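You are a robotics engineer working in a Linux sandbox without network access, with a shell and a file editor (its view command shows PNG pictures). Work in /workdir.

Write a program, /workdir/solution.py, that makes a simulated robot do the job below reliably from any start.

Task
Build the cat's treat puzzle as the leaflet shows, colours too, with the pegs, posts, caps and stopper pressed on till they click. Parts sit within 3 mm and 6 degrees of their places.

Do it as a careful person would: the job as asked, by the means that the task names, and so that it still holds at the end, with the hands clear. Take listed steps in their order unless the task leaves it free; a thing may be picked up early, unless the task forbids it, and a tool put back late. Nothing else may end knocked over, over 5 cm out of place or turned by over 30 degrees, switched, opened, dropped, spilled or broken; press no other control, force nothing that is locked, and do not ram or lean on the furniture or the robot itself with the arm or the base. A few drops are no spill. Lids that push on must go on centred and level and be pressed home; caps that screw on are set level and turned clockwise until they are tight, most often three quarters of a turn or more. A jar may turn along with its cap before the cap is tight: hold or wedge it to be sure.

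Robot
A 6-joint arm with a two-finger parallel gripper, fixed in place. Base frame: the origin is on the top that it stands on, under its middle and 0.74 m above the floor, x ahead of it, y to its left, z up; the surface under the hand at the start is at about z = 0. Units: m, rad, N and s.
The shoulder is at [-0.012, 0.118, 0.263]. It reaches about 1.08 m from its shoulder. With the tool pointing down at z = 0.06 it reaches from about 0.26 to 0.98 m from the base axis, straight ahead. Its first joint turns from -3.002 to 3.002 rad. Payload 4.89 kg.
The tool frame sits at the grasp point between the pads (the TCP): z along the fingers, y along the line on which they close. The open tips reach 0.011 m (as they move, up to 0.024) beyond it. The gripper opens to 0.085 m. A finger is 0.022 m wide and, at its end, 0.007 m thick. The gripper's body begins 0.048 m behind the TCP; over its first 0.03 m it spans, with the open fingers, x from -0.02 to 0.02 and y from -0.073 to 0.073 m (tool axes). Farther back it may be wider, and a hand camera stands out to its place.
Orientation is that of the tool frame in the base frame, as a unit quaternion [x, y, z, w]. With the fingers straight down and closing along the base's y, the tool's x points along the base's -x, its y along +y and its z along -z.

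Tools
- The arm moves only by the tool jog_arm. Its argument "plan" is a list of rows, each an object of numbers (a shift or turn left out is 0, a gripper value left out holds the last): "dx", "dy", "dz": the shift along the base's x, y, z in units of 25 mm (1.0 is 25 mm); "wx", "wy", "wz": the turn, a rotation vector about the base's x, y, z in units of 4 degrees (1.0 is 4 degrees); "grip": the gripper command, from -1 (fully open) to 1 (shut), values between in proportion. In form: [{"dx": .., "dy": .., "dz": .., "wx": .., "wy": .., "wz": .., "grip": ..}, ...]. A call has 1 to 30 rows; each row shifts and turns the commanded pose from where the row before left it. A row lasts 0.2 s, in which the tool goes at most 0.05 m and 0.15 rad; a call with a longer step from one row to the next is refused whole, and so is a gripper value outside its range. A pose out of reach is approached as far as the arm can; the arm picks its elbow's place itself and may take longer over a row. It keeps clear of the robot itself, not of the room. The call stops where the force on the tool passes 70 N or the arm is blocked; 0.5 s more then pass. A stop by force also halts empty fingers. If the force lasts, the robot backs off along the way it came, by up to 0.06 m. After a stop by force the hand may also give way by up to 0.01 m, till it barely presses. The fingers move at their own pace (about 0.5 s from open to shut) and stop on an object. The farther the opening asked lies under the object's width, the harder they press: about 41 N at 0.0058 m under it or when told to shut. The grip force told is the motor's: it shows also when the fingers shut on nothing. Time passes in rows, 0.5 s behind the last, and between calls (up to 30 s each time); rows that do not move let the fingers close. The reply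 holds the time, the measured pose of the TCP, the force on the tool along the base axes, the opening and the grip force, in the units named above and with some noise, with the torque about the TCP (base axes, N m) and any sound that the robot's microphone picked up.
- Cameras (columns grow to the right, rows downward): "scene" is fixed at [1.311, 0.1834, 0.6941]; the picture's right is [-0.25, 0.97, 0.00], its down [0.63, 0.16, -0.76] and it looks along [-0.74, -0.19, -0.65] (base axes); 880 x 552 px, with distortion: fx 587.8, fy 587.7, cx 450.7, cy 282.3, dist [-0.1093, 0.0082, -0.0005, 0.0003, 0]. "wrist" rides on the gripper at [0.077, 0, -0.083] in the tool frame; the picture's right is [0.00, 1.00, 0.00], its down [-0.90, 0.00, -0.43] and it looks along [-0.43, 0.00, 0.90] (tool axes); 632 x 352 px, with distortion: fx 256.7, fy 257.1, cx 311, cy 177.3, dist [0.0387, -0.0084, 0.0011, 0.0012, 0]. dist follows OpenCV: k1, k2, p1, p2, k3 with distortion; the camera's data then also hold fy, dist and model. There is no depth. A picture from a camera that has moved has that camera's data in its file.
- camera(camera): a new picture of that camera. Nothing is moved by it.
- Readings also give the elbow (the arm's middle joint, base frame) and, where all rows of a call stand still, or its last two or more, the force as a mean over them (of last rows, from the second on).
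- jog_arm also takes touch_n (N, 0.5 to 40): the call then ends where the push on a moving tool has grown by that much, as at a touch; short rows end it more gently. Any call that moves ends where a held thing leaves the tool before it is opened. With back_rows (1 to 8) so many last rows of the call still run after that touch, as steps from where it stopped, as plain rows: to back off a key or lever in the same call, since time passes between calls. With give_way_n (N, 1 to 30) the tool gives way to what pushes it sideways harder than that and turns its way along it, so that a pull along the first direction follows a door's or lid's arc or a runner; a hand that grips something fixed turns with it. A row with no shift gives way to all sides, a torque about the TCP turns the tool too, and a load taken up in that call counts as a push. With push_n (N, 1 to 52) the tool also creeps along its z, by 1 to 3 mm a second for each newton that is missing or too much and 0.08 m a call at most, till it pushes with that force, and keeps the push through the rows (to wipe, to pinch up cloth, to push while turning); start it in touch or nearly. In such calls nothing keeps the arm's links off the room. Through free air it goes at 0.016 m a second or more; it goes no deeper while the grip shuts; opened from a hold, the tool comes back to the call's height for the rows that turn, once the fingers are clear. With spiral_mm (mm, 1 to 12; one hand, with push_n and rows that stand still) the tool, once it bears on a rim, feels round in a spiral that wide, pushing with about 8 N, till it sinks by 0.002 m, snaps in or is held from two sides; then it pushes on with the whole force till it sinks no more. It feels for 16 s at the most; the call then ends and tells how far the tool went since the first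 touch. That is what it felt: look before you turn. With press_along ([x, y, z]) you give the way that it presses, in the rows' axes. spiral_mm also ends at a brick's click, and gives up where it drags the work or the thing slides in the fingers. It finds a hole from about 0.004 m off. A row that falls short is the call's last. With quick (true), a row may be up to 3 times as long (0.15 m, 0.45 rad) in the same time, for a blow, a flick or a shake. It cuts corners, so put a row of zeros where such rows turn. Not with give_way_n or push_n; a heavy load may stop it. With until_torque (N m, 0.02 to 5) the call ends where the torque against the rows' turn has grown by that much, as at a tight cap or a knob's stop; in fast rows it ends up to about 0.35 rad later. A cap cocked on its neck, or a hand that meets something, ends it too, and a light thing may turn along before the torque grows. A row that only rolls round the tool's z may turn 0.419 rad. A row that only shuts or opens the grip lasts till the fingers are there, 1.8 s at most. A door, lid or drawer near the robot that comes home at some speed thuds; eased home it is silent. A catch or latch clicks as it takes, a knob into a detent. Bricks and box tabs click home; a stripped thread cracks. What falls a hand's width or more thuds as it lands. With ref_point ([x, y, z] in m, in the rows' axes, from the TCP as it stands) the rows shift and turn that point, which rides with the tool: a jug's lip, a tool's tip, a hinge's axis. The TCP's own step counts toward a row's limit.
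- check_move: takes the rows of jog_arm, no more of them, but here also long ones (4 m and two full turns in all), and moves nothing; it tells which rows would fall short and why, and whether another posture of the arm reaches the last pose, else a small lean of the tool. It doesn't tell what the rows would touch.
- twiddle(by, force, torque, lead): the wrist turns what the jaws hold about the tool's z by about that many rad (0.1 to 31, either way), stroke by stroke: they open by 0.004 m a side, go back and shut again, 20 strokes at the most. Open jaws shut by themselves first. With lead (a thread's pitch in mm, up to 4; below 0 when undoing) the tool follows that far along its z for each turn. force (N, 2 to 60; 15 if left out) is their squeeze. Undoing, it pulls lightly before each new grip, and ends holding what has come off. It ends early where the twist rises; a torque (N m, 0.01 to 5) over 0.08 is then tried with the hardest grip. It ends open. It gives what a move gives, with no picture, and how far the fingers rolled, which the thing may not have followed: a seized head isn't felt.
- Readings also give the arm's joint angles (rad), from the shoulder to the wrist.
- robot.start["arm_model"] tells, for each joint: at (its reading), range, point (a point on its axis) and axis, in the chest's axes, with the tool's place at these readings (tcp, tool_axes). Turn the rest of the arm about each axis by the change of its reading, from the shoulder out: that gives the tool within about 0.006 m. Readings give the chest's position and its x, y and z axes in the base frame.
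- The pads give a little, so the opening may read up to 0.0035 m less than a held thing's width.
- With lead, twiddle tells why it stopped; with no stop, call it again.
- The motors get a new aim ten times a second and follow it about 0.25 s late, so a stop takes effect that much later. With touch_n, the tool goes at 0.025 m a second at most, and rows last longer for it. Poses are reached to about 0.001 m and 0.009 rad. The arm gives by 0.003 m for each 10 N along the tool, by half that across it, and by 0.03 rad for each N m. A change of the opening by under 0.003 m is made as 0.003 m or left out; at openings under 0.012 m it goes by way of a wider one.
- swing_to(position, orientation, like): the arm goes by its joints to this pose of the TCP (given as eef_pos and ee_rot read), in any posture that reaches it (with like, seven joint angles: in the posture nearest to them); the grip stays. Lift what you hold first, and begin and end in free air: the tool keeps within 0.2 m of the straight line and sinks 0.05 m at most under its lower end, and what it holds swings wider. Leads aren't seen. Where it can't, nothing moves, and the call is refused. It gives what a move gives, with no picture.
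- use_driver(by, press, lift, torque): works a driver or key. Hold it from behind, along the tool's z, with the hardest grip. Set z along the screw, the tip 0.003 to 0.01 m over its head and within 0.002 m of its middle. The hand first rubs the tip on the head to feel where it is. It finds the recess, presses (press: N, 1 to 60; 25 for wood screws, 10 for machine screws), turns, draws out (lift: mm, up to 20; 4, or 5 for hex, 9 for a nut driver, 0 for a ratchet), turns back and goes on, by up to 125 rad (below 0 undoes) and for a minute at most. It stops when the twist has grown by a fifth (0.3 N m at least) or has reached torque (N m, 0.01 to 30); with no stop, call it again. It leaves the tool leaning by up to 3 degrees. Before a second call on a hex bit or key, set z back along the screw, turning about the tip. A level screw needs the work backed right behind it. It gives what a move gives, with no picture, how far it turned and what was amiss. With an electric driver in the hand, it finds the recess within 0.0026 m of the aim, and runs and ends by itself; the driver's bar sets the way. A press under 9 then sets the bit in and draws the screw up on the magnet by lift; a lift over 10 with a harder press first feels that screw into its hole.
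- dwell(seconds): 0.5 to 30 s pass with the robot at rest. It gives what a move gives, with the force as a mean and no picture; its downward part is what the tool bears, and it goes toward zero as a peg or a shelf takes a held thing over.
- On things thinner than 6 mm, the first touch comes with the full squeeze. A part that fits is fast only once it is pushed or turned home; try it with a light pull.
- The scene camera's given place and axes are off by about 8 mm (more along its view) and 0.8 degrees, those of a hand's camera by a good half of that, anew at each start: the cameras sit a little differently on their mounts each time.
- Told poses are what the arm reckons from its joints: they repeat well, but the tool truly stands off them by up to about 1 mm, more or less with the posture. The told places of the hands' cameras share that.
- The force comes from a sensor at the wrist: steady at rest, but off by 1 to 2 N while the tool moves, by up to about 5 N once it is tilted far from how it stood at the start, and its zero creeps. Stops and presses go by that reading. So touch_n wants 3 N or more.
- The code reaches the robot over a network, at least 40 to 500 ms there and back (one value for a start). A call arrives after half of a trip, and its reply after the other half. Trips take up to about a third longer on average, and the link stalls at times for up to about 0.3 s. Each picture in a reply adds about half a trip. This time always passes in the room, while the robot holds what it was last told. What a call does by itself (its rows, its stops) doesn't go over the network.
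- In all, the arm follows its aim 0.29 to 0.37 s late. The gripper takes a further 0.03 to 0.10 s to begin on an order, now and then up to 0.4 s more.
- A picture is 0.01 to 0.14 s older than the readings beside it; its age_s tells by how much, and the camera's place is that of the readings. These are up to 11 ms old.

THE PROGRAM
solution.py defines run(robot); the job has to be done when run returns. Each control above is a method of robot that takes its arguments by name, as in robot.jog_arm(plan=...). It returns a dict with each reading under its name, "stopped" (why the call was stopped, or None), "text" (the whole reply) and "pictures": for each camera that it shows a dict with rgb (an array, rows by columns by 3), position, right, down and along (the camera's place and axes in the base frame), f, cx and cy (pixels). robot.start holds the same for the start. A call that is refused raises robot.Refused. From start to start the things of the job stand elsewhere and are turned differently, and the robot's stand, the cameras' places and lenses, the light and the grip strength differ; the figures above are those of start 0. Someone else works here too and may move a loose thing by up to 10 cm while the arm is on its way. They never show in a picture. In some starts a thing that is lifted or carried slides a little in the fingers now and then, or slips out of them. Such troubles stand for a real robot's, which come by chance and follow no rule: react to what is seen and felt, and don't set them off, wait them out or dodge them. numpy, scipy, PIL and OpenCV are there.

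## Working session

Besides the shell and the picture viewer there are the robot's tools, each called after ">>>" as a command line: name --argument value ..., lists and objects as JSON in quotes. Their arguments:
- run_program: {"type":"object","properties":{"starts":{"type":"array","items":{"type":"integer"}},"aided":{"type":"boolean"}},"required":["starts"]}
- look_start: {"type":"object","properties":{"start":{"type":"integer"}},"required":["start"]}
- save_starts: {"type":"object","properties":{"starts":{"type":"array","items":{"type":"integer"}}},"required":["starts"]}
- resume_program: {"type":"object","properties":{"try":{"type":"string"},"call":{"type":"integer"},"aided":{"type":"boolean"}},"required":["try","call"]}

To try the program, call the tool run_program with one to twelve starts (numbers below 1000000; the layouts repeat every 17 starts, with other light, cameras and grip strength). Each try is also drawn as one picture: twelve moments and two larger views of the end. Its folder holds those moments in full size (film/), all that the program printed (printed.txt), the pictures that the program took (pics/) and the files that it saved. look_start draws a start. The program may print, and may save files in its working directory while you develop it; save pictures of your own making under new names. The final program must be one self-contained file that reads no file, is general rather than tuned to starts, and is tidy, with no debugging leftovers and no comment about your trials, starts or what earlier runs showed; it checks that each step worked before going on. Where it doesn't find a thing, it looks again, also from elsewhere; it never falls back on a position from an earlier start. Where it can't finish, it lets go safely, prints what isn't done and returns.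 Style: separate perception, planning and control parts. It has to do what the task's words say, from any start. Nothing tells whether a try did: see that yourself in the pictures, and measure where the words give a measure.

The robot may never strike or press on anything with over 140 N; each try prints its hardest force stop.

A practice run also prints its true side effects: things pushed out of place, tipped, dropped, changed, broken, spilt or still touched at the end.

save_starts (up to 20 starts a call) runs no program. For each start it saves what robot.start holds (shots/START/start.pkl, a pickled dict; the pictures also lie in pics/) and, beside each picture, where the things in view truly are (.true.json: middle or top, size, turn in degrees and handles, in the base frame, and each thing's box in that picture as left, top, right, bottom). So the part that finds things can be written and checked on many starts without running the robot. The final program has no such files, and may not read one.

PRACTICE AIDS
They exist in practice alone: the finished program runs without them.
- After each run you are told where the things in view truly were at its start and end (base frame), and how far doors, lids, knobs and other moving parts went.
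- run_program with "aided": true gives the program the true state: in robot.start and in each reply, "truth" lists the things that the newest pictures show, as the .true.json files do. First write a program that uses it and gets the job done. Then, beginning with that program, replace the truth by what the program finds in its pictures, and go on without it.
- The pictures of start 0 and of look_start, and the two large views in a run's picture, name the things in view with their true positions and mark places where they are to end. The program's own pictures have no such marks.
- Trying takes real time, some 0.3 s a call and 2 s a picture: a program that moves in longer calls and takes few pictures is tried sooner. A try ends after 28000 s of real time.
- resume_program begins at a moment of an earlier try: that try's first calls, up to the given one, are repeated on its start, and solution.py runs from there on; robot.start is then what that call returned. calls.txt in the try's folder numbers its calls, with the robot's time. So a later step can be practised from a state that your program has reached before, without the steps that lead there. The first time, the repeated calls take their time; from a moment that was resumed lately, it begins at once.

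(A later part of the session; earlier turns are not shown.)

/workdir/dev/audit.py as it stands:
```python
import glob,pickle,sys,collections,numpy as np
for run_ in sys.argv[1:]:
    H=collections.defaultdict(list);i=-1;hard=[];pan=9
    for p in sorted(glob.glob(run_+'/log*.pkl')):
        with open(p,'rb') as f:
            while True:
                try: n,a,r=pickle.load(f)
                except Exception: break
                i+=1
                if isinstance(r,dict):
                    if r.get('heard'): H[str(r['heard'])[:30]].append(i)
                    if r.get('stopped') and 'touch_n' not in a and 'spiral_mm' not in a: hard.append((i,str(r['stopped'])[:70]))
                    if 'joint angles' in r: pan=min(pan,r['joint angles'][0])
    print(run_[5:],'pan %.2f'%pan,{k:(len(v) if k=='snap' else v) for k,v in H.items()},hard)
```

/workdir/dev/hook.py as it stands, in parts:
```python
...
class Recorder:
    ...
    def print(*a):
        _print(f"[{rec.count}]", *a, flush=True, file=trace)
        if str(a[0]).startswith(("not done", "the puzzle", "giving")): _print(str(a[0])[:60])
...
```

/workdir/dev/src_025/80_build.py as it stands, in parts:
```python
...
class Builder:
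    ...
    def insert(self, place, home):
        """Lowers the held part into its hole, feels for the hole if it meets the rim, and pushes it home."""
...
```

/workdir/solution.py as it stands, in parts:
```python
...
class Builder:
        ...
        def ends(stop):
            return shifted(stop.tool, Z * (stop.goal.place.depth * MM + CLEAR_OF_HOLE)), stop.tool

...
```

View /workdir/dev/z.png

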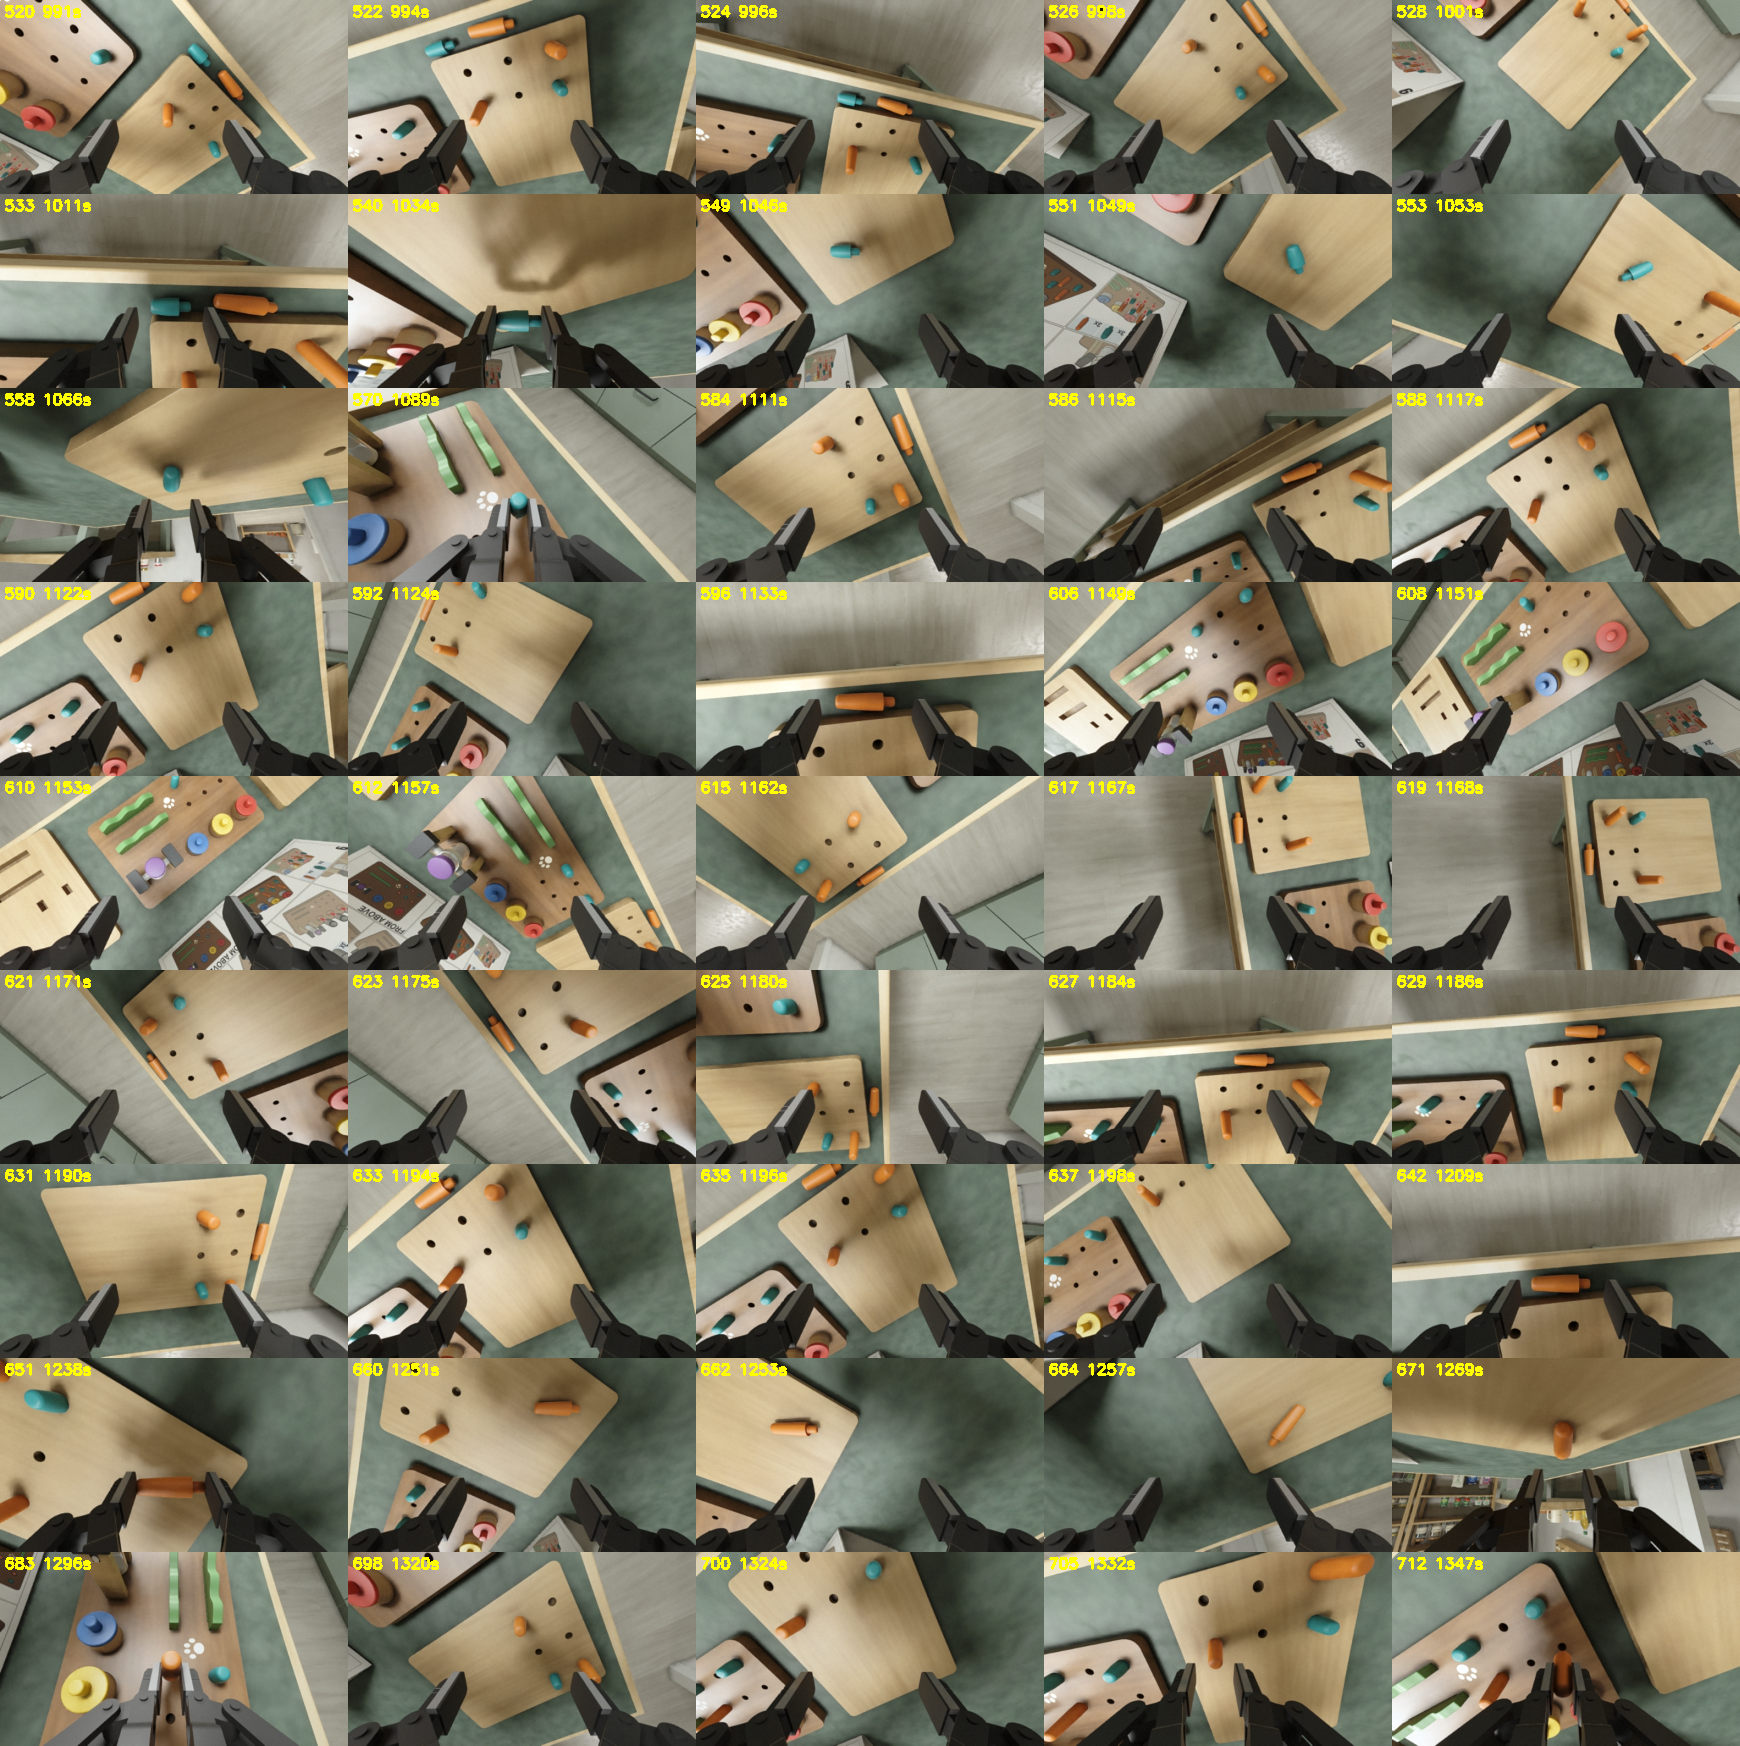

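```bash
cd /workdir && cat > dev/ends025.txt <<'E'
301 board 0.458 -0.428 88.6|cup 0.395 -0.489 .027|red 0.394 -0.554 .05|cup 0.397 -0.423 .027|yellow 0.395 -0.488 .05|cup 0.394 -0.554 .027|blue 0.396 -0.422 .05|fence 0.486 -0.35 .03 89|fence 0.539 -0.352 .03 89|tube 0.405 -0.322 .069 88|tall 0.532 -0.522 .04|short 0.478 -0.52 .03|tall 0.479 -0.474 .04|short 0.533 -0.476 .03|tall 0.477 -0.567 .04|short 0.531 -0.568 .03
302 board 0.479 -0.499 -3|cup 0.486 -0.438 .027|red 0.355 -0.431 .05|cup 0.42 -0.434 .027|yellow 0.42 -0.434 .05|cup 0.354 -0.431 .027|blue 0.487 -0.438 .05|fence 0.556 -0.529 .03 -3|fence 0.553 -0.581 .03 -3|tube 0.587 -0.449 .069 -3|tall 0.432 -0.518 .04|short 0.429 -0.572 .03|tall 0.384 -0.57 .04|short 0.386 -0.516 .03|tall 0.34 -0.514 .041|short 0.338 -0.568 .03
303 board 0.608 -0.07 45|cup 0.52 -0.071 .027|red 0.474 -0.116 .05|cup 0.567 -0.024 .027|yellow 0.52 -0.07 .05|cup 0.474 -0.117 .027|blue 0.566 -0.023 .05|fence 0.682 -0.034 .03 45|fence 0.718 -0.07 .03 45|tube 0.642 0.044 .069 45|tall 0.591 -0.119 .04|short 0.558 -0.151 .031|tall 0.597 -0.189 .04|short 0.629 -0.157 .03|tall 0.526 -0.184 .04|short 0.564 -0.222 .03
304 board 0.608 -0.071 45|cup 0.568 -0.024 .027|red 0.472 -0.118 .05|cup 0.521 -0.071 .027|yellow 0.521 -0.072 .05|cup 0.473 -0.118 .027|blue 0.567 -0.024 .05|fence 0.682 -0.034 .03 45|fence 0.719 -0.071 .03 45|tube 0.643 0.044 .069 45|tall 0.591 -0.119 .04|short 0.629 -0.157 .03|tall 0.526 -0.184 .04|short 0.564 -0.222 .03|tall 0.597 -0.19 .04|short 0.559 -0.151 .03
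305 board 0.477 -0.485 -172|cup 0.613 -0.528 .027|red 0.612 -0.528 .05|cup 0.547 -0.538 .027|yellow 0.548 -0.537 .05|cup 0.482 -0.547 .027|blue 0.484 -0.547 .05|fence 0.396 -0.471 .03 -172|fence 0.388 -0.42 .03 9|tube 0.382 -0.556 .069 9|tall 0.557 -0.397 .04|short 0.602 -0.39 .03|tall 0.61 -0.443 .04|short 0.564 -0.45 .03|tall 0.519 -0.457 .04|short 0.511 -0.403 .03
306 board 0.609 -0.069 45|cup 0.569 -0.022 .027|red 0.474 -0.116 .05|cup 0.522 -0.069 .027|yellow 0.522 -0.069 .05|cup 0.475 -0.115 .027|blue 0.568 -0.022 .05|fence 0.683 -0.033 .03 45|fence 0.72 -0.07 .03 45|tube 0.645 0.044 .069 45|tall 0.597 -0.188 .04|short 0.63 -0.156 .03|tall 0.592 -0.117 .04|short 0.559 -0.15 .03|tall 0.527 -0.182 .04|short 0.564 -0.22 .03
307 board 0.372 -0.434 3|cup 0.373 -0.373 .027|red 0.241 -0.38 .05|cup 0.307 -0.376 .027|yellow 0.306 -0.377 .05|cup 0.241 -0.379 .027|blue 0.373 -0.372 .05|fence 0.451 -0.457 .03 3|fence 0.453 -0.509 .03 3|tube 0.473 -0.374 .069 -177|tall 0.327 -0.46 .04|short 0.329 -0.513 .03|tall 0.283 -0.515 .04|short 0.237 -0.517 .03|tall 0.235 -0.463 .04|short 0.281 -0.461 .03
308 board 0.491 -0.439 1|cup 0.494 -0.378 .027|red 0.362 -0.381 .05|cup 0.428 -0.379 .027|yellow 0.428 -0.379 .05|cup 0.362 -0.381 .027|blue 0.494 -0.378 .05|fence 0.569 -0.463 .03 1|fence 0.572 -0.515 .03 2|tube 0.596 -0.381 .069 -179|tall 0.401 -0.517 .04|short 0.4 -0.463 .03|tall 0.446 -0.462 .04|short 0.447 -0.516 .03|tall 0.354 -0.465 .04|short 0.355 -0.519 .03
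309 board 0.493 -0.448 1|cup 0.496 -0.386 .027|red 0.364 -0.387 .05|cup 0.43 -0.387 .027|yellow 0.43 -0.387 .05|cup 0.364 -0.388 .027|blue 0.496 -0.386 .05|fence 0.571 -0.473 .03 1|fence 0.571 -0.525 .03 1|tube 0.597 -0.391 .069 1|tall 0.401 -0.525 .04|short 0.401 -0.471 .03|tall 0.355 -0.472 .04|short 0.447 -0.524 .03|tall 0.447 -0.47 .04|short 0.355 -0.526 .03
310 board 0.583 -0.03 49|cup 0.54 0.014 .027|red 0.452 -0.087 .05|cup 0.496 -0.036 .027|yellow 0.495 -0.036 .05|cup 0.452 -0.086 .027|blue 0.539 0.014 .05|fence 0.654 0.011 .03 49|fence 0.693 -0.023 .03 49|tube 0.61 0.086 .069 -132|tall 0.569 -0.079 .04|short 0.539 -0.114 .03|tall 0.579 -0.15 .04|short 0.61 -0.115 .03|tall 0.508 -0.148 .04|short 0.549 -0.184 .03
E
sed -i 's/^301 board 0.458 -0.428 88.6/301 board 0.458 -0.428 89/' dev/ends025.txt
cat > dev/ends.py <<'E'
import sys,numpy as np
W=[(-128,62),(-62,62),(4,62)]
H={'cup':[(*w,27) for w in W],'red':[(*W[0],50)],'yellow':[(*W[1],50)],'blue':[(*W[2],50)],'fence':[(78,-26,30),(78,-78,30)],'tube':[(105,56,69.3)],
   'tall':[(-138,-22,40),(-46,-22,40),(-92,-76,40)],'short':[(-92,-22,30),(-138,-76,30),(-46,-76,30)]}
for line in open(sys.argv[1]):
    items=[i.split() for i in line.strip().split('|')];s,_,bx,by,ba=items[0];b=np.array([float(bx),float(by)])*1e3
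    best=None
    for a in np.radians(float(ba)+np.linspace(-.5,.5,11)):   # the told turn is rounded to a degree
        R=np.array([[np.cos(a),np.sin(a)],[-np.sin(a),np.cos(a)]]);errs=[];turns=[]
        for it in items[1:]:
            p=np.array(list(map(float,it[1:4])))*1e3;q=np.r_[R@(p[:2]-b),p[2]]
            errs.append((np.linalg.norm(np.array(H[it[0]])-q,axis=1).min(),it[0]))
            if len(it)>4: turns.append(abs((float(it[4])-float(ba)+90)%180-90))
        c=sum(e[0]**2 for e in errs)
        if best is None or c<best[0]: best=(c,max(errs),max(turns),len(errs))
    print(s,'worst %.1f mm (%s)'%best[1],'worst turn',best[2],'parts',best[3])
E
python dev/ends.py dev/ends025.txt
python - <<'E'
import glob,cv2,numpy as np,json,sys
# the spinner in the last wrist pictures of each try
sys.path.insert(0,'/workdir')
ims=[]
for line in open('/workdir/dev/ends025.txt'):
    it=[i.split() for i in line.split('|')];s=it[0][0];t=[i for i in it if i[0]=='tube'][0];P=np.array([float(t[1]),float(t[2]),.075])
    c=[]
    for f in sorted(glob.glob(f'/workdir/runs/025_start{s}/pics/*wrist.json'))[-4:]:
        j=json.load(open(f));d=P-j['position'];z=d@j['along'];u,v=j['cx']+j['f']*(d@j['right'])/z,j['cy']+j['f']*(d@j['down'])/z
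        if 50<u<580 and 45<v<260: c.append((abs(d[2])/np.linalg.norm(d),f,u,v,z))
    c.sort();row=[]
    for _,f,u,v,z in (c[0],c[-1]):
        r=int(257*.075/z);im=cv2.getRectSubPix(cv2.imread(f[:-4]+'png'),(2*r,2*r),(u,v));im=cv2.resize(im,(330,330),interpolation=cv2.INTER_CUBIC);cv2.putText(im,s,(4,20),0,.7,(0,255,255),2);row.append(im)
    ims.append(np.vstack(row))
cv2.imwrite('/workdir/dev/z.png',np.vstack([np.hstack(ims[:5]),np.hstack(ims[5:])]))
E
```

```text
301 worst 1.3 mm (fence) worst turn 1.0 parts 15
302 worst 1.1 mm (blue) worst turn 0.0 parts 15
303 worst 1.2 mm (short) worst turn 0.0 parts 15
304 worst 1.7 mm (red) worst turn 0.0 parts 15
305 worst 1.8 mm (blue) worst turn 1.0 parts 15
306 worst 1.1 mm (red) worst turn 0.0 parts 15
307 worst 2.0 mm (yellow) worst turn 0.0 parts 15
308 worst 1.7 mm (tube) worst turn 1.0 parts 15
309 worst 1.0 mm (short) worst turn 0.0 parts 15
310 worst 1.5 mm (red) worst turn 1.0 parts 15Traceback (most recent call last):
  File "<stdin>", line 12, in <module>
IndexError: list index out of range
```

```bash
cd /workdir && cat > dev/spinners.py <<'E'
import glob,cv2,numpy as np,json,sys
# usage: spinners.py ENDS RUNNUMBER: the spinner in the last wrist pictures of each try that show it
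ims=[]
for line in open(sys.argv[1]):
    it=[i.split() for i in line.split('|')];s=it[0][0];t=[i for i in it if i[0]=='tube'][0];P=np.array([float(t[1]),float(t[2]),.075])
    c=[]
    for f in sorted(glob.glob(f'/workdir/runs/{sys.argv[2]}_start{s}/pics/*wrist.json'),key=lambda f:int(f.split('/')[-1].split('_')[0]))[::-1][:40]:
        j=json.load(open(f));d=P-j['position'];z=d@j['along'];u,v=j['cx']+j['f']*(d@j['right'])/z,j['cy']+j['f']*(d@j['down'])/z
        if z>0 and 40<u<590 and 35<v<230 and len(c)<4: c.append((abs(d[2])/np.linalg.norm(d),f,u,v,z))
    c.sort();row=[]
    for _,f,u,v,z in (c[0],c[-1]):
        r=int(257*.075/z);im=cv2.getRectSubPix(cv2.imread(f[:-4]+'png'),(2*r,2*r),(u,v));im=cv2.resize(im,(330,330),interpolation=cv2.INTER_CUBIC);cv2.putText(im,s+' '+f.split('/')[-1][:-11],(4,20),0,.7,(0,255,255),2);row.append(im)
    ims.append(np.vstack(row))
while len(ims)%5: ims.append(np.zeros_like(ims[0]))
cv2.imwrite('/workdir/dev/z.png',np.vstack([np.hstack(ims[i:i+5]) for i in range(0,len(ims),5)]))
E
python dev/spinners.py dev/ends025.txt 025
```

```text
(no output)
```

View /workdir/dev/z.png

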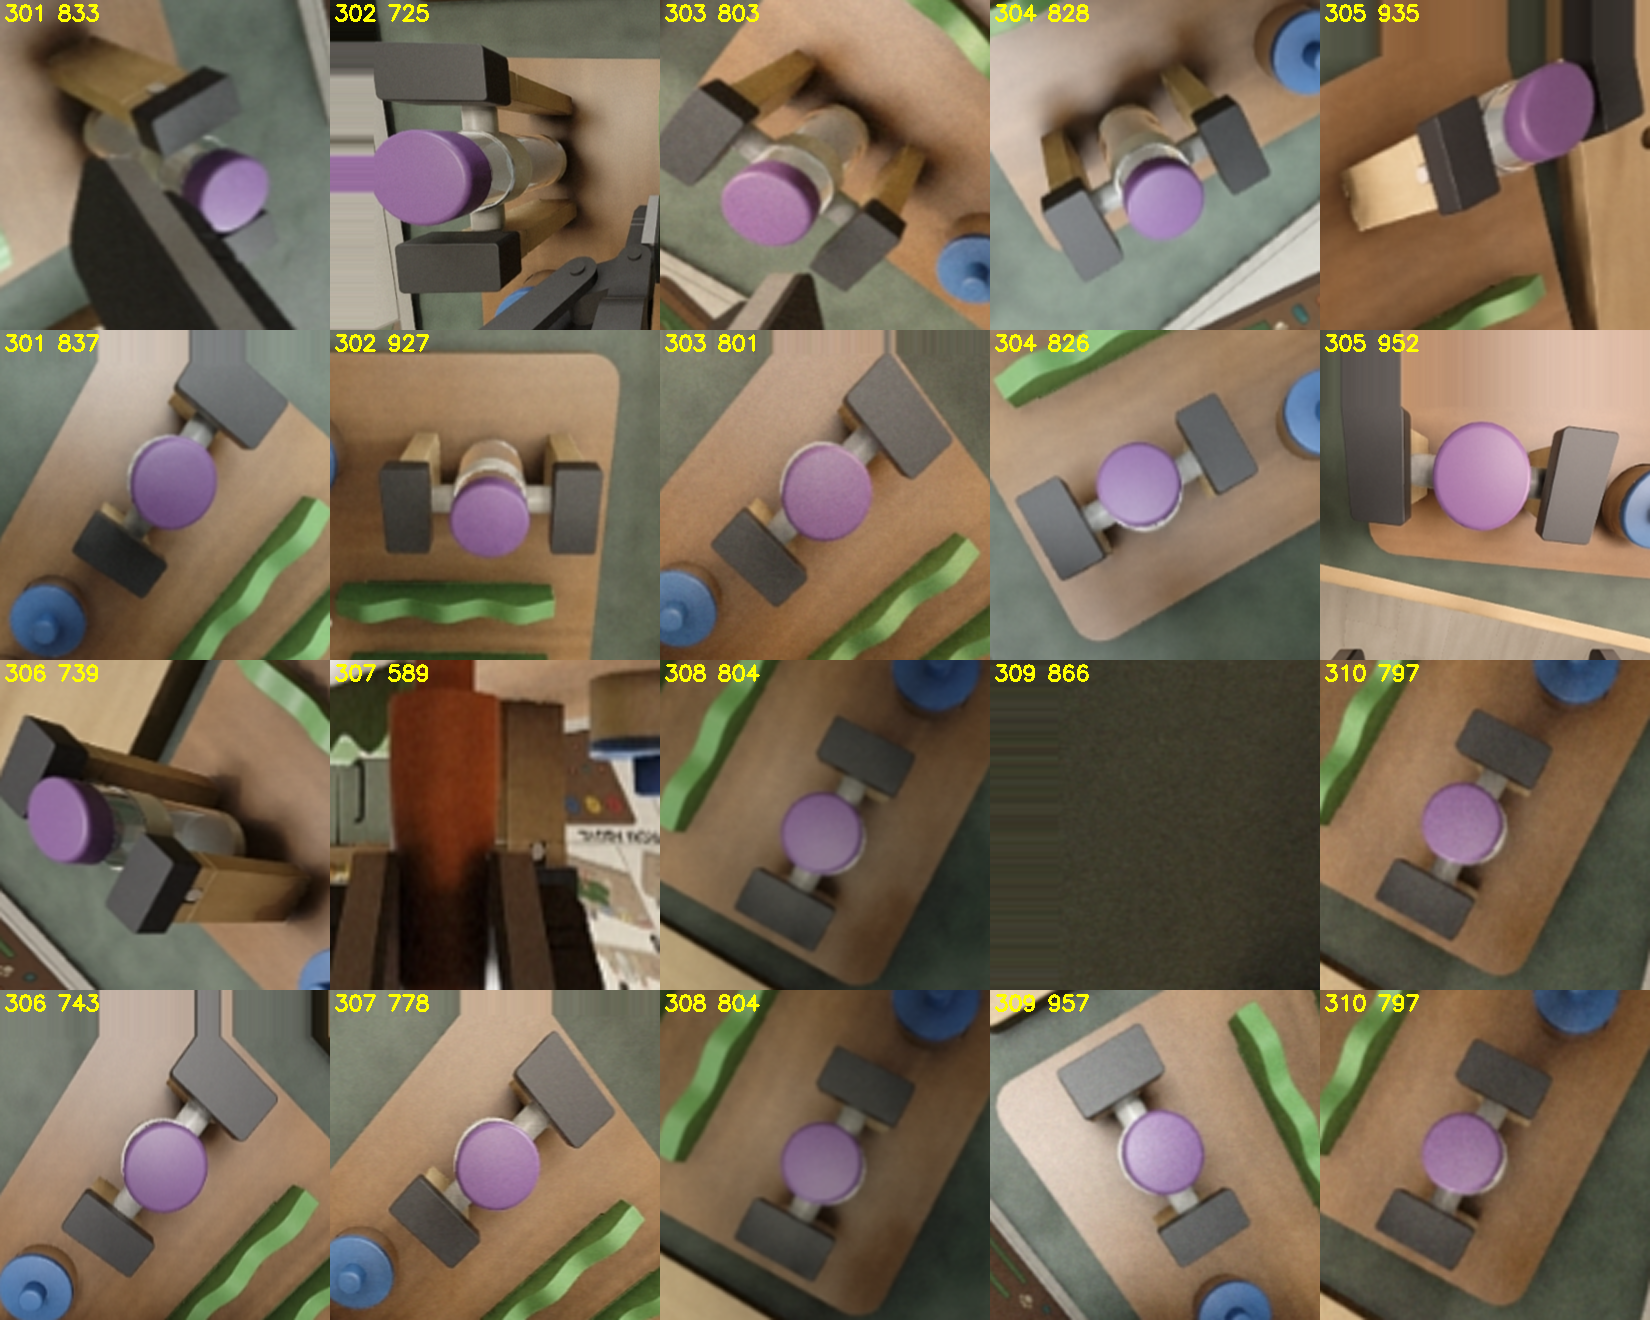

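```bash
cd /workdir && ls -d runs/0{18,19,20,21}_* | tr '\n' ' '; cat > dev/pegz.py <<'E'
import glob,pickle,sys,numpy as np
for run_ in sys.argv[1:]:
    last={};snaps=0;keys=None
    for p in sorted(glob.glob(run_+'/log*.pkl')):
        with open(p,'rb') as f:
            while True:
                try: n,a,r=pickle.load(f)
                except Exception: break
                if isinstance(r,dict):
                    snaps+='snap' in str(r.get('heard'))
                    t=r.get('truth')
                    if t:
                        pegs=[x for x in (t if isinstance(t,list) else t.get('things',[])) if 'peg' in str(x.get('name'))]
                        if len(pegs)>=len(last) or len(pegs)==6: last=pegs
    print(run_[5:],snaps,sorted(round((x.get('middle') or x.get('top'))[2]*1e3,1) for x in last))
E
python dev/pegz.py runs/0{19,20,21}_*
```

```text
runs/018_start3 runs/019_start26 runs/019_start43 runs/019_start60 runs/019_start77 runs/019_start9 runs/019_start94 runs/020_start111 runs/020_start17 runs/020_start19 runs/020_start21 runs/020_start29 runs/020_start3 runs/020_start32 runs/020_start37 runs/020_start9 runs/021_start111 runs/021_start17 runs/021_start19 runs/021_start21 runs/021_start26 runs/021_start3 runs/021_start32 runs/021_start37 runs/021_start38 019_start26 0 []
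019_start43 0 []
019_start60 0 []
019_start77 0 []
019_start9 0 []
019_start94 0 []Traceback (most recent call last):
  File "/workdir/dev/pegz.py", line 15, in <module>
    print(run_[5:],snaps,sorted(round((x.get('middle') or x.get('top'))[2]*1e3,1) for x in last))
                         ~~~~~~^^^^^^^^^^^^^^^^^^^^^^^^^^^^^^^^^^^^^^^^^^^^^^^^^^^^^^^^^^^^^^^^^
  File "/workdir/dev/pegz.py", line 15, in <genexpr>
    print(run_[5:],snaps,sorted(round((x.get('middle') or x.get('top'))[2]*1e3,1) for x in last))
                                      ~~~~~~~~~~~~~~~~~~~~~~~~~~~~~~~~~^^^
TypeError: 'NoneType' object is not subscriptable
```

```bash
cd /workdir && for s in 302 303; do echo "== $s"; cat runs/025_start$s/printed.txt; done; grep -h -E "press|click|insert|height" runs/024_start22[23]/trace.txt | head -40; grep -n "# DEV" src/80_build.py
```

```text
== 302
setback: the cup at (-62, 62) mm on the board does not sit right
setback: the cup has moved
the puzzle is built
== 303
setback: the fingers did not get hold of the short peg
setback: the short peg has moved
setback: the short peg is not where it was
the puzzle is built
114:        print("   shoved", (hand.tool - start)[:3, 3] * 1e3, (end - start)[:3, 3] * 1e3, hand.force - hand.idle_force)  # DEV
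127:        print("  take", part.shape.name, "tilt", round(part.tilt / DEG), part.centre * 1e3)  # DEV
146:        print("   pick w", stop.pinch.width, "open", round(stop.opening * 1e3), "cost", round(stop.cost, 1), "lean", round(angle_between(stop.tool[:3, 2], -Z) / DEG), "to", stop.goal.place and stop.goal.place.spot)  # DEV
161:        print("      hover", round(now.score, 2), round(last.score, 2), round(last.seen), (now.centre - stop.part.centre) * 1e3, round(gap(now.pose, stop.part.pose)[1] / DEG, 1))  # DEV
168:        if touched: print("      touch at", round((hand.tool[2, 3] - aim[2, 3]) * 1e3, 1))  # DEV
174:        print("      grip", round(hand.opening * 1e3, 1), hand.force - hand.idle_force, (hand.tool - tool)[:3, 3] * 1e3)  # DEV
208:        print("   seat", place.spot, "cost", round(stop.cost, 1), "lean", round(angle_between(stop.tool[:3, 2], -Z) / DEG))  # DEV
241:        print("      aim error", (hand.tool @ held - home)[:2, 3] * 1e3, rotvec((hand.tool @ held)[:3, :3] @ home[:3, :3].T) / DEG)  # DEV
244:        print("      touch", round(height() * 1e3, 1), hand.force - hand.idle_force, hand.clicked)  # DEV
255:                print("      push", round(share * hand.squeeze), round(height() * 1e3, 1), hand.force - hand.idle_force, hand.clicked)  # DEV
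261:        print("      SPIRAL", (hand.tool - home)[:3, 3] * 1e3, hand.force - hand.idle_force, hand.clicked, str(hand.reply["stopped"])[17:50])  # DEV
271:            print("      tap", offset[:2] * 1e3, (hand.tool - home)[:3, 3] * 1e3, hand.force - hand.idle_force, hand.clicked)  # DEV
304:        print("      verify", place.shape.name, len(views), round(part.score, 2), round(part.seen), (part.pose - home)[:3, 3] * 1e3, round(gap(part.pose, home)[1] / DEG, 1))  # DEV
310:            print("      verify again", round(part.score, 2), round(part.seen), (part.pose - home)[:3, 3] * 1e3, round(gap(part.pose, home)[1] / DEG, 1))  # DEV
338:        print("   press", place.spot, "touch", round((hand.tool - tool)[2, 3] * 1e3, 1))  # DEV
342:                print("      push", force, round((hand.tool - tool)[2, 3] * 1e3, 1), hand.force - hand.idle_force, hand.clicked)  # DEV
366:        print("   park", stop.part.centre * 1e3, "tilt", round(stop.part.tilt / DEG), "cost", round(stop.cost, 1), "lean", round(angle_between(stop.tool[:3, 2], -Z) / DEG))  # DEV
374:        print("      down", (part.pose - stop.part.pose)[:3, 3] * 1e3, hand.force - hand.idle_force)  # DEV
```

```bash
cd /workdir && python - <<'E'
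import glob,pickle
with open(sorted(glob.glob('runs/020_start111/log*.pkl'))[0],'rb') as f:
    n,a,r=pickle.load(f)
t=r['truth'];print(type(t),len(t));print([x for x in t if 'peg' in str(x.get('name'))][:2])
E
ls runs/024_start222; head -c 600 runs/024_start222/trace.txt; tail -30 runs/024_start222/trace.txt; cat dev/build.sh
```

```text
<class 'list'> 16
[{'name': 'tall peg', 'centre': [0.24, -0.579, 0.008], 'size': [0.018, 0.018, 0.06], 'yaw': -114.0, 'tilt': 93, 'foot_top_z': [-0.004, 0.021]}, {'name': 'short peg', 'centre': [0.133, -0.578, 0.009], 'size': [0.018, 0.018, 0.04], 'yaw': 168.0, 'tilt': 90, 'foot_top_z': [0.0, 0.018]}]
calls.txt
film
film.png
log00.pkl
log01.pkl
pics
printed.txt
solution.py
trace.txt
[4]    board 0.92 [ 368.04 -434.33   -0.44] 1.4647670710500302
[10]    calibrated 0.95 [ 374.62 -432.92    0.  ] [4.37 1.04 0.27] [0.92 0.93 0.93 0.94]
[13]    leaflet 0 0.6 [ 471.89 -243.39    0.5 ] 1.1626344046650183
[21]    calibrated 0.94 [ 374.53 -433.24    0.56] [ 3.83  1.27 -0.66] [0.9  0.93 0.92 0.91 0.9  0.89 0.92]
[23]    plan (['red', 'yellow', 'blue'], ['orange', 'teal', 'orange', 'teal', 'orange', 'teal'])
[31]    tray 0.9 0.79 [327.33 -10.7   -0.3 ] 4
[43]    tray 0.9 0.78 [-302.17   17.71   -0.53] 4
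[43]    parts [('tall peg', 0.86, 93)] missing []
[48]       track tray 0.84 91 [640]       grip 17.6 [-0.61 -0.63  0.15] [ 0.17 -0.17 -0.62]
[641]       carry 54 rows, foot [15. 42. 42. 42. 42. 42. 70. 54. 42.]
[646]    seat (-46, -76, 10) cost 1.5 lean 30
[648]       load 0.56 [-0.37  0.09 -1.6 ] | swung 0.56 [-0.37  0.1  -1.57] -0.1 35
[648]       track board 0.75 108 [-0.47 -0.89 -0.11] -0.14
[649]       aim error [0.21 0.03] [ 0.16 -0.04  0.05]
[651]       touch 3.3 [ 1.1  0.  -4.6] False
[652]       push 16 1.2 [ 2.6   5.55 13.36] True
[665]       track tray 0.82 173 [ 0.17  0.12 -0.03] -0.07
[665]       refit tall peg 0.84 126 [-0.02 -0.01 -0.07] tilt 0.0
[665]   take tall peg tilt 0 [  11.25 -536.68   36.02]
[670]    pick w 18 open 34 cost 1.5 lean 25 to (-92, -76, 10)
[671]       hover 0.78 0.43 35 [0.07 0.06 0.02] 0.8
[674]       grip 16.9 [-0.17  0.65 -0.15] [ 0.41 -0.31  0.2 ]
[675]       carry 46 rows, foot [13. 42. 42. 42. 42. 42. 42. 70. 70. 40.]
[679]    seat (-92, -76, 10) cost 0.3 lean 25
[680]       load 0.6 [-0.21  0.12 -1.5 ] | swung 0.6 [-0.22  0.12 -1.46] -0.1 46
[680]       track board 0.68 67 [ 0.12 -0.13 -0.05] 0.06
[680]       aim error [-0.15  0.3 ] [-0.08  0.07 -0.12]
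[682]       touch 6.0 [ 0.2 -0.7  0. ] False
[683]       push 16 5.3 [ 0.67  2.37 14.02] False
[684]       push 28 1.2 [-1.42  3.37 23.23] True
[699]       track board 0.79 683 [ 0.71 -0.01  0.11] -0.18
[699]       verify yellow cover 4 0.74 350 [-0.05 -0.41  0.72] 12.6
[699]       verify red cover 4 0.78 320 [-0.49  0.63 -0.01] 4.0
[699]       verify blue cover 4 0.81 356 [-0.38  0.23 -0.26] 1.5
[699]       verify fence 4 0.92 498 [ 0.97 -0.91 -1.2 ] 0.7
[699]       verify fence 4 0.9 426 [ 0.7  -0.71 -1.21] 0.6
[700] the puzzle is built
[702]    leaflet 0 0.58 [ 472.68 -243.85    0.29] 1.0991767833941526
cd /workdir
if [ $# -eq 0 ]; then cat src/*.py | grep -v '# DEV$' > solution.py; else cat src/*.py > solution.py; fi
for h in "$@"; do cat dev/$h.py >> solution.py; done
python -c "import ast;ast.parse(open('/workdir/solution.py').read())" && wc -l solution.py
```

```bash
cd /workdir && sed -i "s/(x.get('middle') or x.get('top'))/x['centre']/" dev/pegz.py && python dev/pegz.py runs/0{20,21}_*; echo; echo "clicks, and presses that ended without a click, in the logged unaided tries:"; python dev/audit.py runs/02[234]_* | awk '{print $4,$5}' | sort | uniq -c
```

```text
020_start111 10 [30.0, 30.0, 30.0, 40.0, 40.0, 41.0]
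020_start17 11 [30.0, 30.0, 30.0, 40.0, 40.0, 40.0]
020_start19 7 [30.0, 30.0, 30.0, 40.0, 40.0, 40.0]
020_start21 11 [30.0, 30.0, 30.0, 40.0, 40.0, 40.0]
020_start29 11 [30.0, 30.0, 31.0, 40.0, 40.0, 40.0]
020_start3 10 [9.0, 30.0, 30.0, 40.0, 40.0, 40.0]
020_start32 10 [30.0, 30.0, 30.0, 40.0, 40.0, 40.0]
020_start37 10 [9.0, 30.0, 30.0, 40.0, 40.0, 41.0]
020_start9 11 [30.0, 30.0, 30.0, 40.0, 40.0, 40.0]
021_start111 11 [30.0, 30.0, 30.0, 40.0, 40.0, 41.0]
021_start17 11 [30.0, 30.0, 30.0, 40.0, 40.0, 40.0]
021_start19 11 [30.0, 30.0, 31.0, 40.0, 40.0, 40.0]
021_start21 11 [30.0, 30.0, 30.0, 40.0, 40.0, 40.0]
021_start26 10 [30.0, 30.0, 30.0, 40.0, 40.0, 40.0]
021_start3 11 [30.0, 30.0, 30.0, 40.0, 40.0, 41.0]
021_start32 11 [30.0, 30.0, 30.0, 40.0, 40.0, 40.0]
021_start37 11 [30.0, 30.0, 30.0, 40.0, 40.0, 40.0]
021_start38 11 [30.0, 30.0, 31.0, 40.0, 40.0, 40.0]

clicks, and presses that ended without a click, in the logged unaided tries:
     27 {'snap': 11}
```

```bash
cd /workdir
sh dev/build.sh hook
```

```text
2922 solution.py
```

>>> run_program --starts '[301,302,303]' --aided false

```text
start 301: the program ran to its end; ended at 1457 s after 769 calls; force stops 0; side effects: none; picture: runs/026_start301/film.png
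truly, at the start (base frame, m): cat puzzle board middle [0.46, -0.428, 0.011], turned 88.0 degrees; treat cup middle [0.547, -0.761, 0.035], turned 66.0 degrees; red cup cover middle [0.305, -0.756, 0.013], turned 30.0 degrees; treat cup middle [0.426, -0.817, 0.035], turned 159.0 degrees; yellow cup cover middle [0.362, -0.672, 0.031], turned -178.0 degrees; treat cup middle [0.458, -0.679, 0.035], turned 91.0 degrees; blue cup cover middle [0.318, -0.833, 0.02], turned -81.0 degrees; wavy fence middle [0.607, -0.095, 0.026], turned 86.0 degrees; wavy fence middle [0.558, -0.091, 0.026], turned 86.0 degrees; treat tube middle [0.494, -0.032, 0.05], turned 86.0 degrees; tall peg middle [0.586, -0.811, 0.036], turned 91.0 degrees; short peg middle [0.532, -0.812, 0.026], turned 91.0 degrees; tall peg middle [0.629, -0.741, 0.008], turned 7.0 degrees; short peg middle [0.624, -0.667, 0.009], turned -179.0 degrees; tall peg middle [0.531, -0.692, 0.036], turned 91.0 degrees; short peg middle [0.633, -0.625, 0.009], turned -2.0 degrees
truly, at the end (base frame, m): cat puzzle board middle [0.46, -0.429, 0.011], turned 88.0 degrees; treat cup middle [0.396, -0.488, 0.027], turned 115.0 degrees; red cup cover middle [0.393, -0.555, 0.05], turned 14.0 degrees; treat cup middle [0.397, -0.423, 0.027], turned 145.0 degrees; yellow cup cover middle [0.396, -0.488, 0.05], turned -177.0 degrees; treat cup middle [0.395, -0.555, 0.027], turned 102.0 degrees; blue cup cover middle [0.397, -0.423, 0.05], turned -3.0 degrees; wavy fence middle [0.488, -0.352, 0.03], turned 89.0 degrees; wavy fence middle [0.54, -0.353, 0.03], turned 88.0 degrees; treat tube middle [0.406, -0.321, 0.069], turned 88.0 degrees; tall peg middle [0.48, -0.475, 0.04], turned 90.0 degrees; short peg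 middle [0.479, -0.521, 0.03], turned 70.0 degrees; tall peg middle [0.478, -0.567, 0.04], turned 28.0 degrees; short peg middle [0.534, -0.477, 0.03], turned -119.0 degrees; tall peg middle [0.533, -0.523, 0.04], turned 124.0 degrees; short peg middle [0.532, -0.569, 0.03], turned 70.0 degrees
the puzzle is built
leaflet 5 mm 1 deg
calls 769 real 1684s waited 1556s began 08:47:49

start 302: the program ran to its end; ended at 1451 s after 730 calls; force stops 0; side effects: none; picture: runs/026_start302/film.png
truly, at the start (base frame, m): cat puzzle board middle [0.479, -0.499, 0.011], turned -3.0 degrees; treat cup middle [0.13, -0.314, 0.025], turned 169.0 degrees; red cup cover middle [0.172, -0.377, 0.031], turned 0.0 degrees; treat cup middle [0.15, -0.448, 0.035], turned 30.0 degrees; yellow cup cover middle [0.215, -0.299, 0.013], turned 6.0 degrees; treat cup middle [0.254, -0.42, 0.035], turned 168.0 degrees; blue cup cover middle [0.099, -0.377, 0.031], turned 0.0 degrees; wavy fence middle [0.807, -0.604, 0.026], turned 1.0 degrees; wavy fence middle [0.807, -0.554, 0.026], turned 1.0 degrees; treat tube middle [0.889, -0.489, 0.05], turned 70.0 degrees; tall peg middle [0.112, -0.587, 0.036], turned 0.0 degrees; short peg middle [0.112, -0.533, 0.026], turned 0.0 degrees; tall peg middle [0.172, -0.533, 0.036], turned 0.0 degrees; short peg middle [0.172, -0.587, 0.026], turned 0.0 degrees; tall peg middle [0.232, -0.533, 0.036], turned 0.0 degrees; short peg middle [0.232, -0.587, 0.026], turned 0.0 degrees
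truly, at the end (base frame, m): cat puzzle board middle [0.479, -0.498, 0.011], turned -3.0 degrees; treat cup middle [0.354, -0.43, 0.027], turned -121.0 degrees; red cup cover middle [0.353, -0.43, 0.05], turned 4.0 degrees; treat cup middle [0.485, -0.436, 0.027], turned 38.0 degrees; yellow cup cover middle [0.419, -0.434, 0.05], turned 32.0 degrees; treat cup middle [0.419, -0.433, 0.027], turned 178.0 degrees; blue cup cover middle [0.485, -0.436, 0.05], turned 108.0 degrees; wavy fence middle [0.555, -0.528, 0.03], turned -3.0 degrees; wavy fence middle [0.553, -0.58, 0.03], turned -3.0 degrees; treat tube middle [0.585, -0.447, 0.069], turned -3.0 degrees; tall peg middle [0.432, -0.517, 0.04], turned -19.0 degrees; short peg middle [0.386, -0.515, 0.03], turned 4.0 degrees; tall peg middle [0.383, -0.569, 0.04], turned -14.0 degrees; short peg middle [0.429, -0.571, 0.03], turned -21.0 degrees; tall peg middle [0.34, -0.513, 0.04], turned 24.0 degrees; short peg middle [0.337, -0.567, 0.03], turned 21.0 degrees
the puzzle is built
leaflet 1 mm 0 deg
calls 730 real 1691s waited 1578s began 08:47:50

start 303: the program ran to its end; ended at 1349 s after 736 calls; force stops 0; side effects: none; picture: runs/026_start303/film.png
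truly, at the start (base frame, m): cat puzzle board middle [0.608, -0.071, 0.011], turned 45.0 degrees; treat cup middle [0.483, -0.337, 0.035], turned -6.0 degrees; red cup cover middle [0.275, -0.207, 0.031], turned 7.0 degrees; treat cup middle [0.346, -0.288, 0.035], turned 49.0 degrees; yellow cup cover middle [0.353, -0.168, 0.031], turned 22.0 degrees; treat cup middle [0.394, -0.234, 0.035], turned 49.0 degrees; blue cup cover middle [0.343, -0.371, 0.031], turned -151.0 degrees; wavy fence middle [0.937, 0.089, 0.026], turned 53.0 degrees; wavy fence middle [0.897, 0.119, 0.026], turned 53.0 degrees; treat tube middle [0.877, 0.203, 0.05], turned 53.0 degrees; tall peg middle [0.401, -0.417, 0.036], turned 49.0 degrees; short peg middle [0.581, -0.298, 0.009], turned 15.0 degrees; tall peg middle [0.4, -0.337, 0.036], turned 49.0 degrees; short peg middle [0.543, -0.271, 0.009], turned -55.0 degrees; tall peg middle [0.44, -0.292, 0.036], turned 49.0 degrees; short peg middle [0.552, -0.353, 0.009], turned -76.0 degrees
truly, at the end (base frame, m): cat puzzle board middle [0.607, -0.071, 0.011], turned 45.0 degrees; treat cup middle [0.52, -0.071, 0.027], turned 58.0 degrees; red cup cover middle [0.473, -0.118, 0.05], turned 11.0 degrees; treat cup middle [0.566, -0.024, 0.027], turned 141.0 degrees; yellow cup cover middle [0.519, -0.071, 0.05], turned 49.0 degrees; treat cup middle [0.473, -0.119, 0.027], turned 50.0 degrees; blue cup cover middle [0.566, -0.024, 0.05], turned -121.0 degrees; wavy fence middle [0.68, -0.033, 0.03], turned 45.0 degrees; wavy fence middle [0.718, -0.07, 0.03], turned 46.0 degrees; treat tube middle [0.64, 0.044, 0.069], turned 45.0 degrees; tall peg middle [0.591, -0.119, 0.04], turned 145.0 degrees; short peg middle [0.629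, -0.157, 0.03], turned -135.0 degrees; tall peg middle [0.597, -0.189, 0.04], turned 74.0 degrees; short peg middle [0.564, -0.222, 0.03], turned 160.0 degrees; tall peg middle [0.526, -0.184, 0.04], turned 83.0 degrees; short peg middle [0.558, -0.151, 0.03], turned -121.0 degrees
the puzzle is built
leaflet 0 mm 0 deg
calls 736 real 1565s waited 1457s began 08:47:49
```

```bash
cd /workdir && cp dev/solution_025.py solution.py; python dev/audit.py runs/026_*; for s in 301 302 303; do echo "== $s"; grep -E "setback|slipped|shoved" runs/026_start$s/trace.txt; done; echo; grep -v -E "track|refit" runs/026_start301/trace.txt | awk '/take tall peg tilt 9/{f=1} f&&n++<22'; echo ...; grep -h -B3 -A3 -E "pick w (5[5-9]|6[0-9])" runs/02[2346]_*/trace.txt | grep -E "pick w|hover|touch at|grip" | head -70
```

```text
026_start301 pan -1.65 {'snap': 11} []
026_start302 pan -1.81 {'snap': 11} []
026_start303 pan -1.53 {'snap': 11} []
== 301
[478] setback: the short peg has moved
[487] setback: the short peg is not where it was
== 302
== 303

[600]   take tall peg tilt 93 [ 629.1  -741.18    8.6 ]
[607]    pick w 60.0 open 76 cost 8.3 lean 15 to None
[610]       hover 0.82 0.72 84 [ 0.01 -0.07  0.18] 18.1
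[613]       grip 59.9 [0.   0.62 1.97] [0.23 0.25 0.96]
[613]       carry 85 rows, foot [ 8. 42. 42. 42. 42. 42. 42. 42. 42.]
[621]    park [ 392.54 -703.74   26.88] tilt 90 cost 7.8 lean 18
[622]       load 0.69 [ 0.06 -0.18  1.3 ] | swung 0.69 [ 0.05 -0.17  1.34] 0.0 82
[624]       down [-0.65 -0.25 -0.97] [-0.2 -0.2  1.1]
[635]   take tall peg tilt 93 [ 390.59 -703.78   26.45]
[640]    pick w 18 open 34 cost 7.5 lean 58 to (-138, -22, 10)
[642]       hover 0.73 0.73 81 [ 0.13 -0.39  0.15] 5.1
[645]       grip 16.0 [-0.48 -0.13  0.37] [0.16 0.06 0.19]
[646]       carry 64 rows, foot [26. 43. 43. 43. 43. 42. 42. 42.]
[652]    seat (-138, -22, 10) cost 0.5 lean 35
[655]       load 0.67 [ 0.38 -0.11  0.53] | swung 0.66 [ 0.42 -0.11  0.57] -0.8 70
[656]       aim error [-0.29 -0.3 ] [-0.17  0.32  0.04]
[658]       touch 4.3 [0.3 0.  1.2] False
[659]       push 15 3.5 [-2.17  3.22 13.47] False
[660]       push 26 -0.5 [-3.47  4.61 22.85] True
[672]   take tall peg tilt 0 [ 531.9  -692.18   33.64]
[676]    pick w 18 open 34 cost 0.1 lean 0 to (-92, -76, 10)
[679]       hover 0.78 0.78 71 [-1.43  1.21  2.14] 1.7
...
[495]    pick w 60.0 open 76 cost 6.9 lean 3 to None
[496]       hover 0.78 0.66 82 [-0.08  0.14 -0.28] 13.4
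[499]       grip 59.9 [ 0.22 -0.22  0.79] [ 0.13 -0.13  0.64]
[563]    pick w 60.0 open 76 cost 8.5 lean 30 to None
[564]       hover 0.82 0.71 85 [-0.27  0.21  0.22] 1.4
[567]       grip 60.1 [ 0.2  -0.42 -0.61] [-0.15 -0.81 -0.28]
[494]    pick w 60.0 open 66 cost 9.9 lean 3 to None
[495]       hover 0.53 0.5 86 [-0.08  0.57 -0.4 ] 6.9
[499]       grip 59.9 [0.35 0.61 0.49] [-0.    0.74 -0.55]
[892]    pick w 60.0 open 76 cost 7.5 lean 3 to None
[894]       hover 0.81 0.73 85 [-0.33 -0.06  0.02] 1.5
[897]       grip 60.0 [ 0.11 -0.07  0.19] [ 0.87 -0.11 -0.34]
[614]    pick w 60.0 open 76 cost 7.8 lean 15 to None
[617]       hover 0.74 0.58 70 [-0.2  -0.25 -0.3 ] 3.2
[620]       grip 60.0 [-0.15  0.09  0.02] [ 0.37 -0.78  0.6 ]
[551]    pick w 60.0 open 76 cost 8.3 lean 3 to None
[554]       hover 0.83 0.76 86 [-0.14  0.06  0.1 ] 9.1
[559]       grip 59.9 [0.43 0.   0.31] [ 0.15 -0.82  0.62]
[660]    pick w 60.0 open 76 cost 7.8 lean 3 to None
[661]       hover 0.83 0.72 67 [ 0.18  0.07 -0.  ] 2.5
[664]       grip 60.0 [-0.02  0.19 -0.14] [-0.23 -0.18  0.2 ]
[498]    pick w 60.0 open 76 cost 7.4 lean 3 to None
[499]       hover 0.81 0.75 84 [-0.15  0.13 -0.1 ] 5.6
[502]       grip 60.0 [-0.12 -0.07 -0.17] [ 0.46 -0.08  0.35]
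[748]    pick w 60.0 open 76 cost 8.7 lean 30 to None
[749]       hover 0.72 0.7 84 [-0.02 -0.61  0.03] 1.5
[752]       grip 59.9 [0.05 0.03 0.38] [ 0.24  0.41 -0.03]
[560]    pick w 60.0 open 66 cost 9.6 lean 3 to None
[564]       hover 0.76 0.78 85 [-0.12  0.23 -0.18] 1.1
[568]       grip 60.1 [0.28 0.27 1.17] [ 0.37 -0.03  0.06]
[946]    pick w 60.0 open 76 cost 7.1 lean 3 to None
[947]       hover 0.85 0.76 86 [ 0.23 -0.25  0.33] 1.1
[950]       grip 59.8 [0.38 1.02 0.97] [-0.14  0.28  0.12]
[606]    pick w 60.0 open 76 cost 7.8 lean 3 to None
[607]       hover 0.71 0.7 85 [ 0.2   0.47 -0.04] 0.9
[610]       grip 60.1 [ 0.46  0.05 -0.1 ] [-0.16  0.19  0.24]
[607]    pick w 60.0 open 76 cost 8.3 lean 15 to None
[610]       hover 0.82 0.72 84 [ 0.01 -0.07  0.18] 18.1
[613]       grip 59.9 [0.   0.62 1.97] [0.23 0.25 0.96]
```

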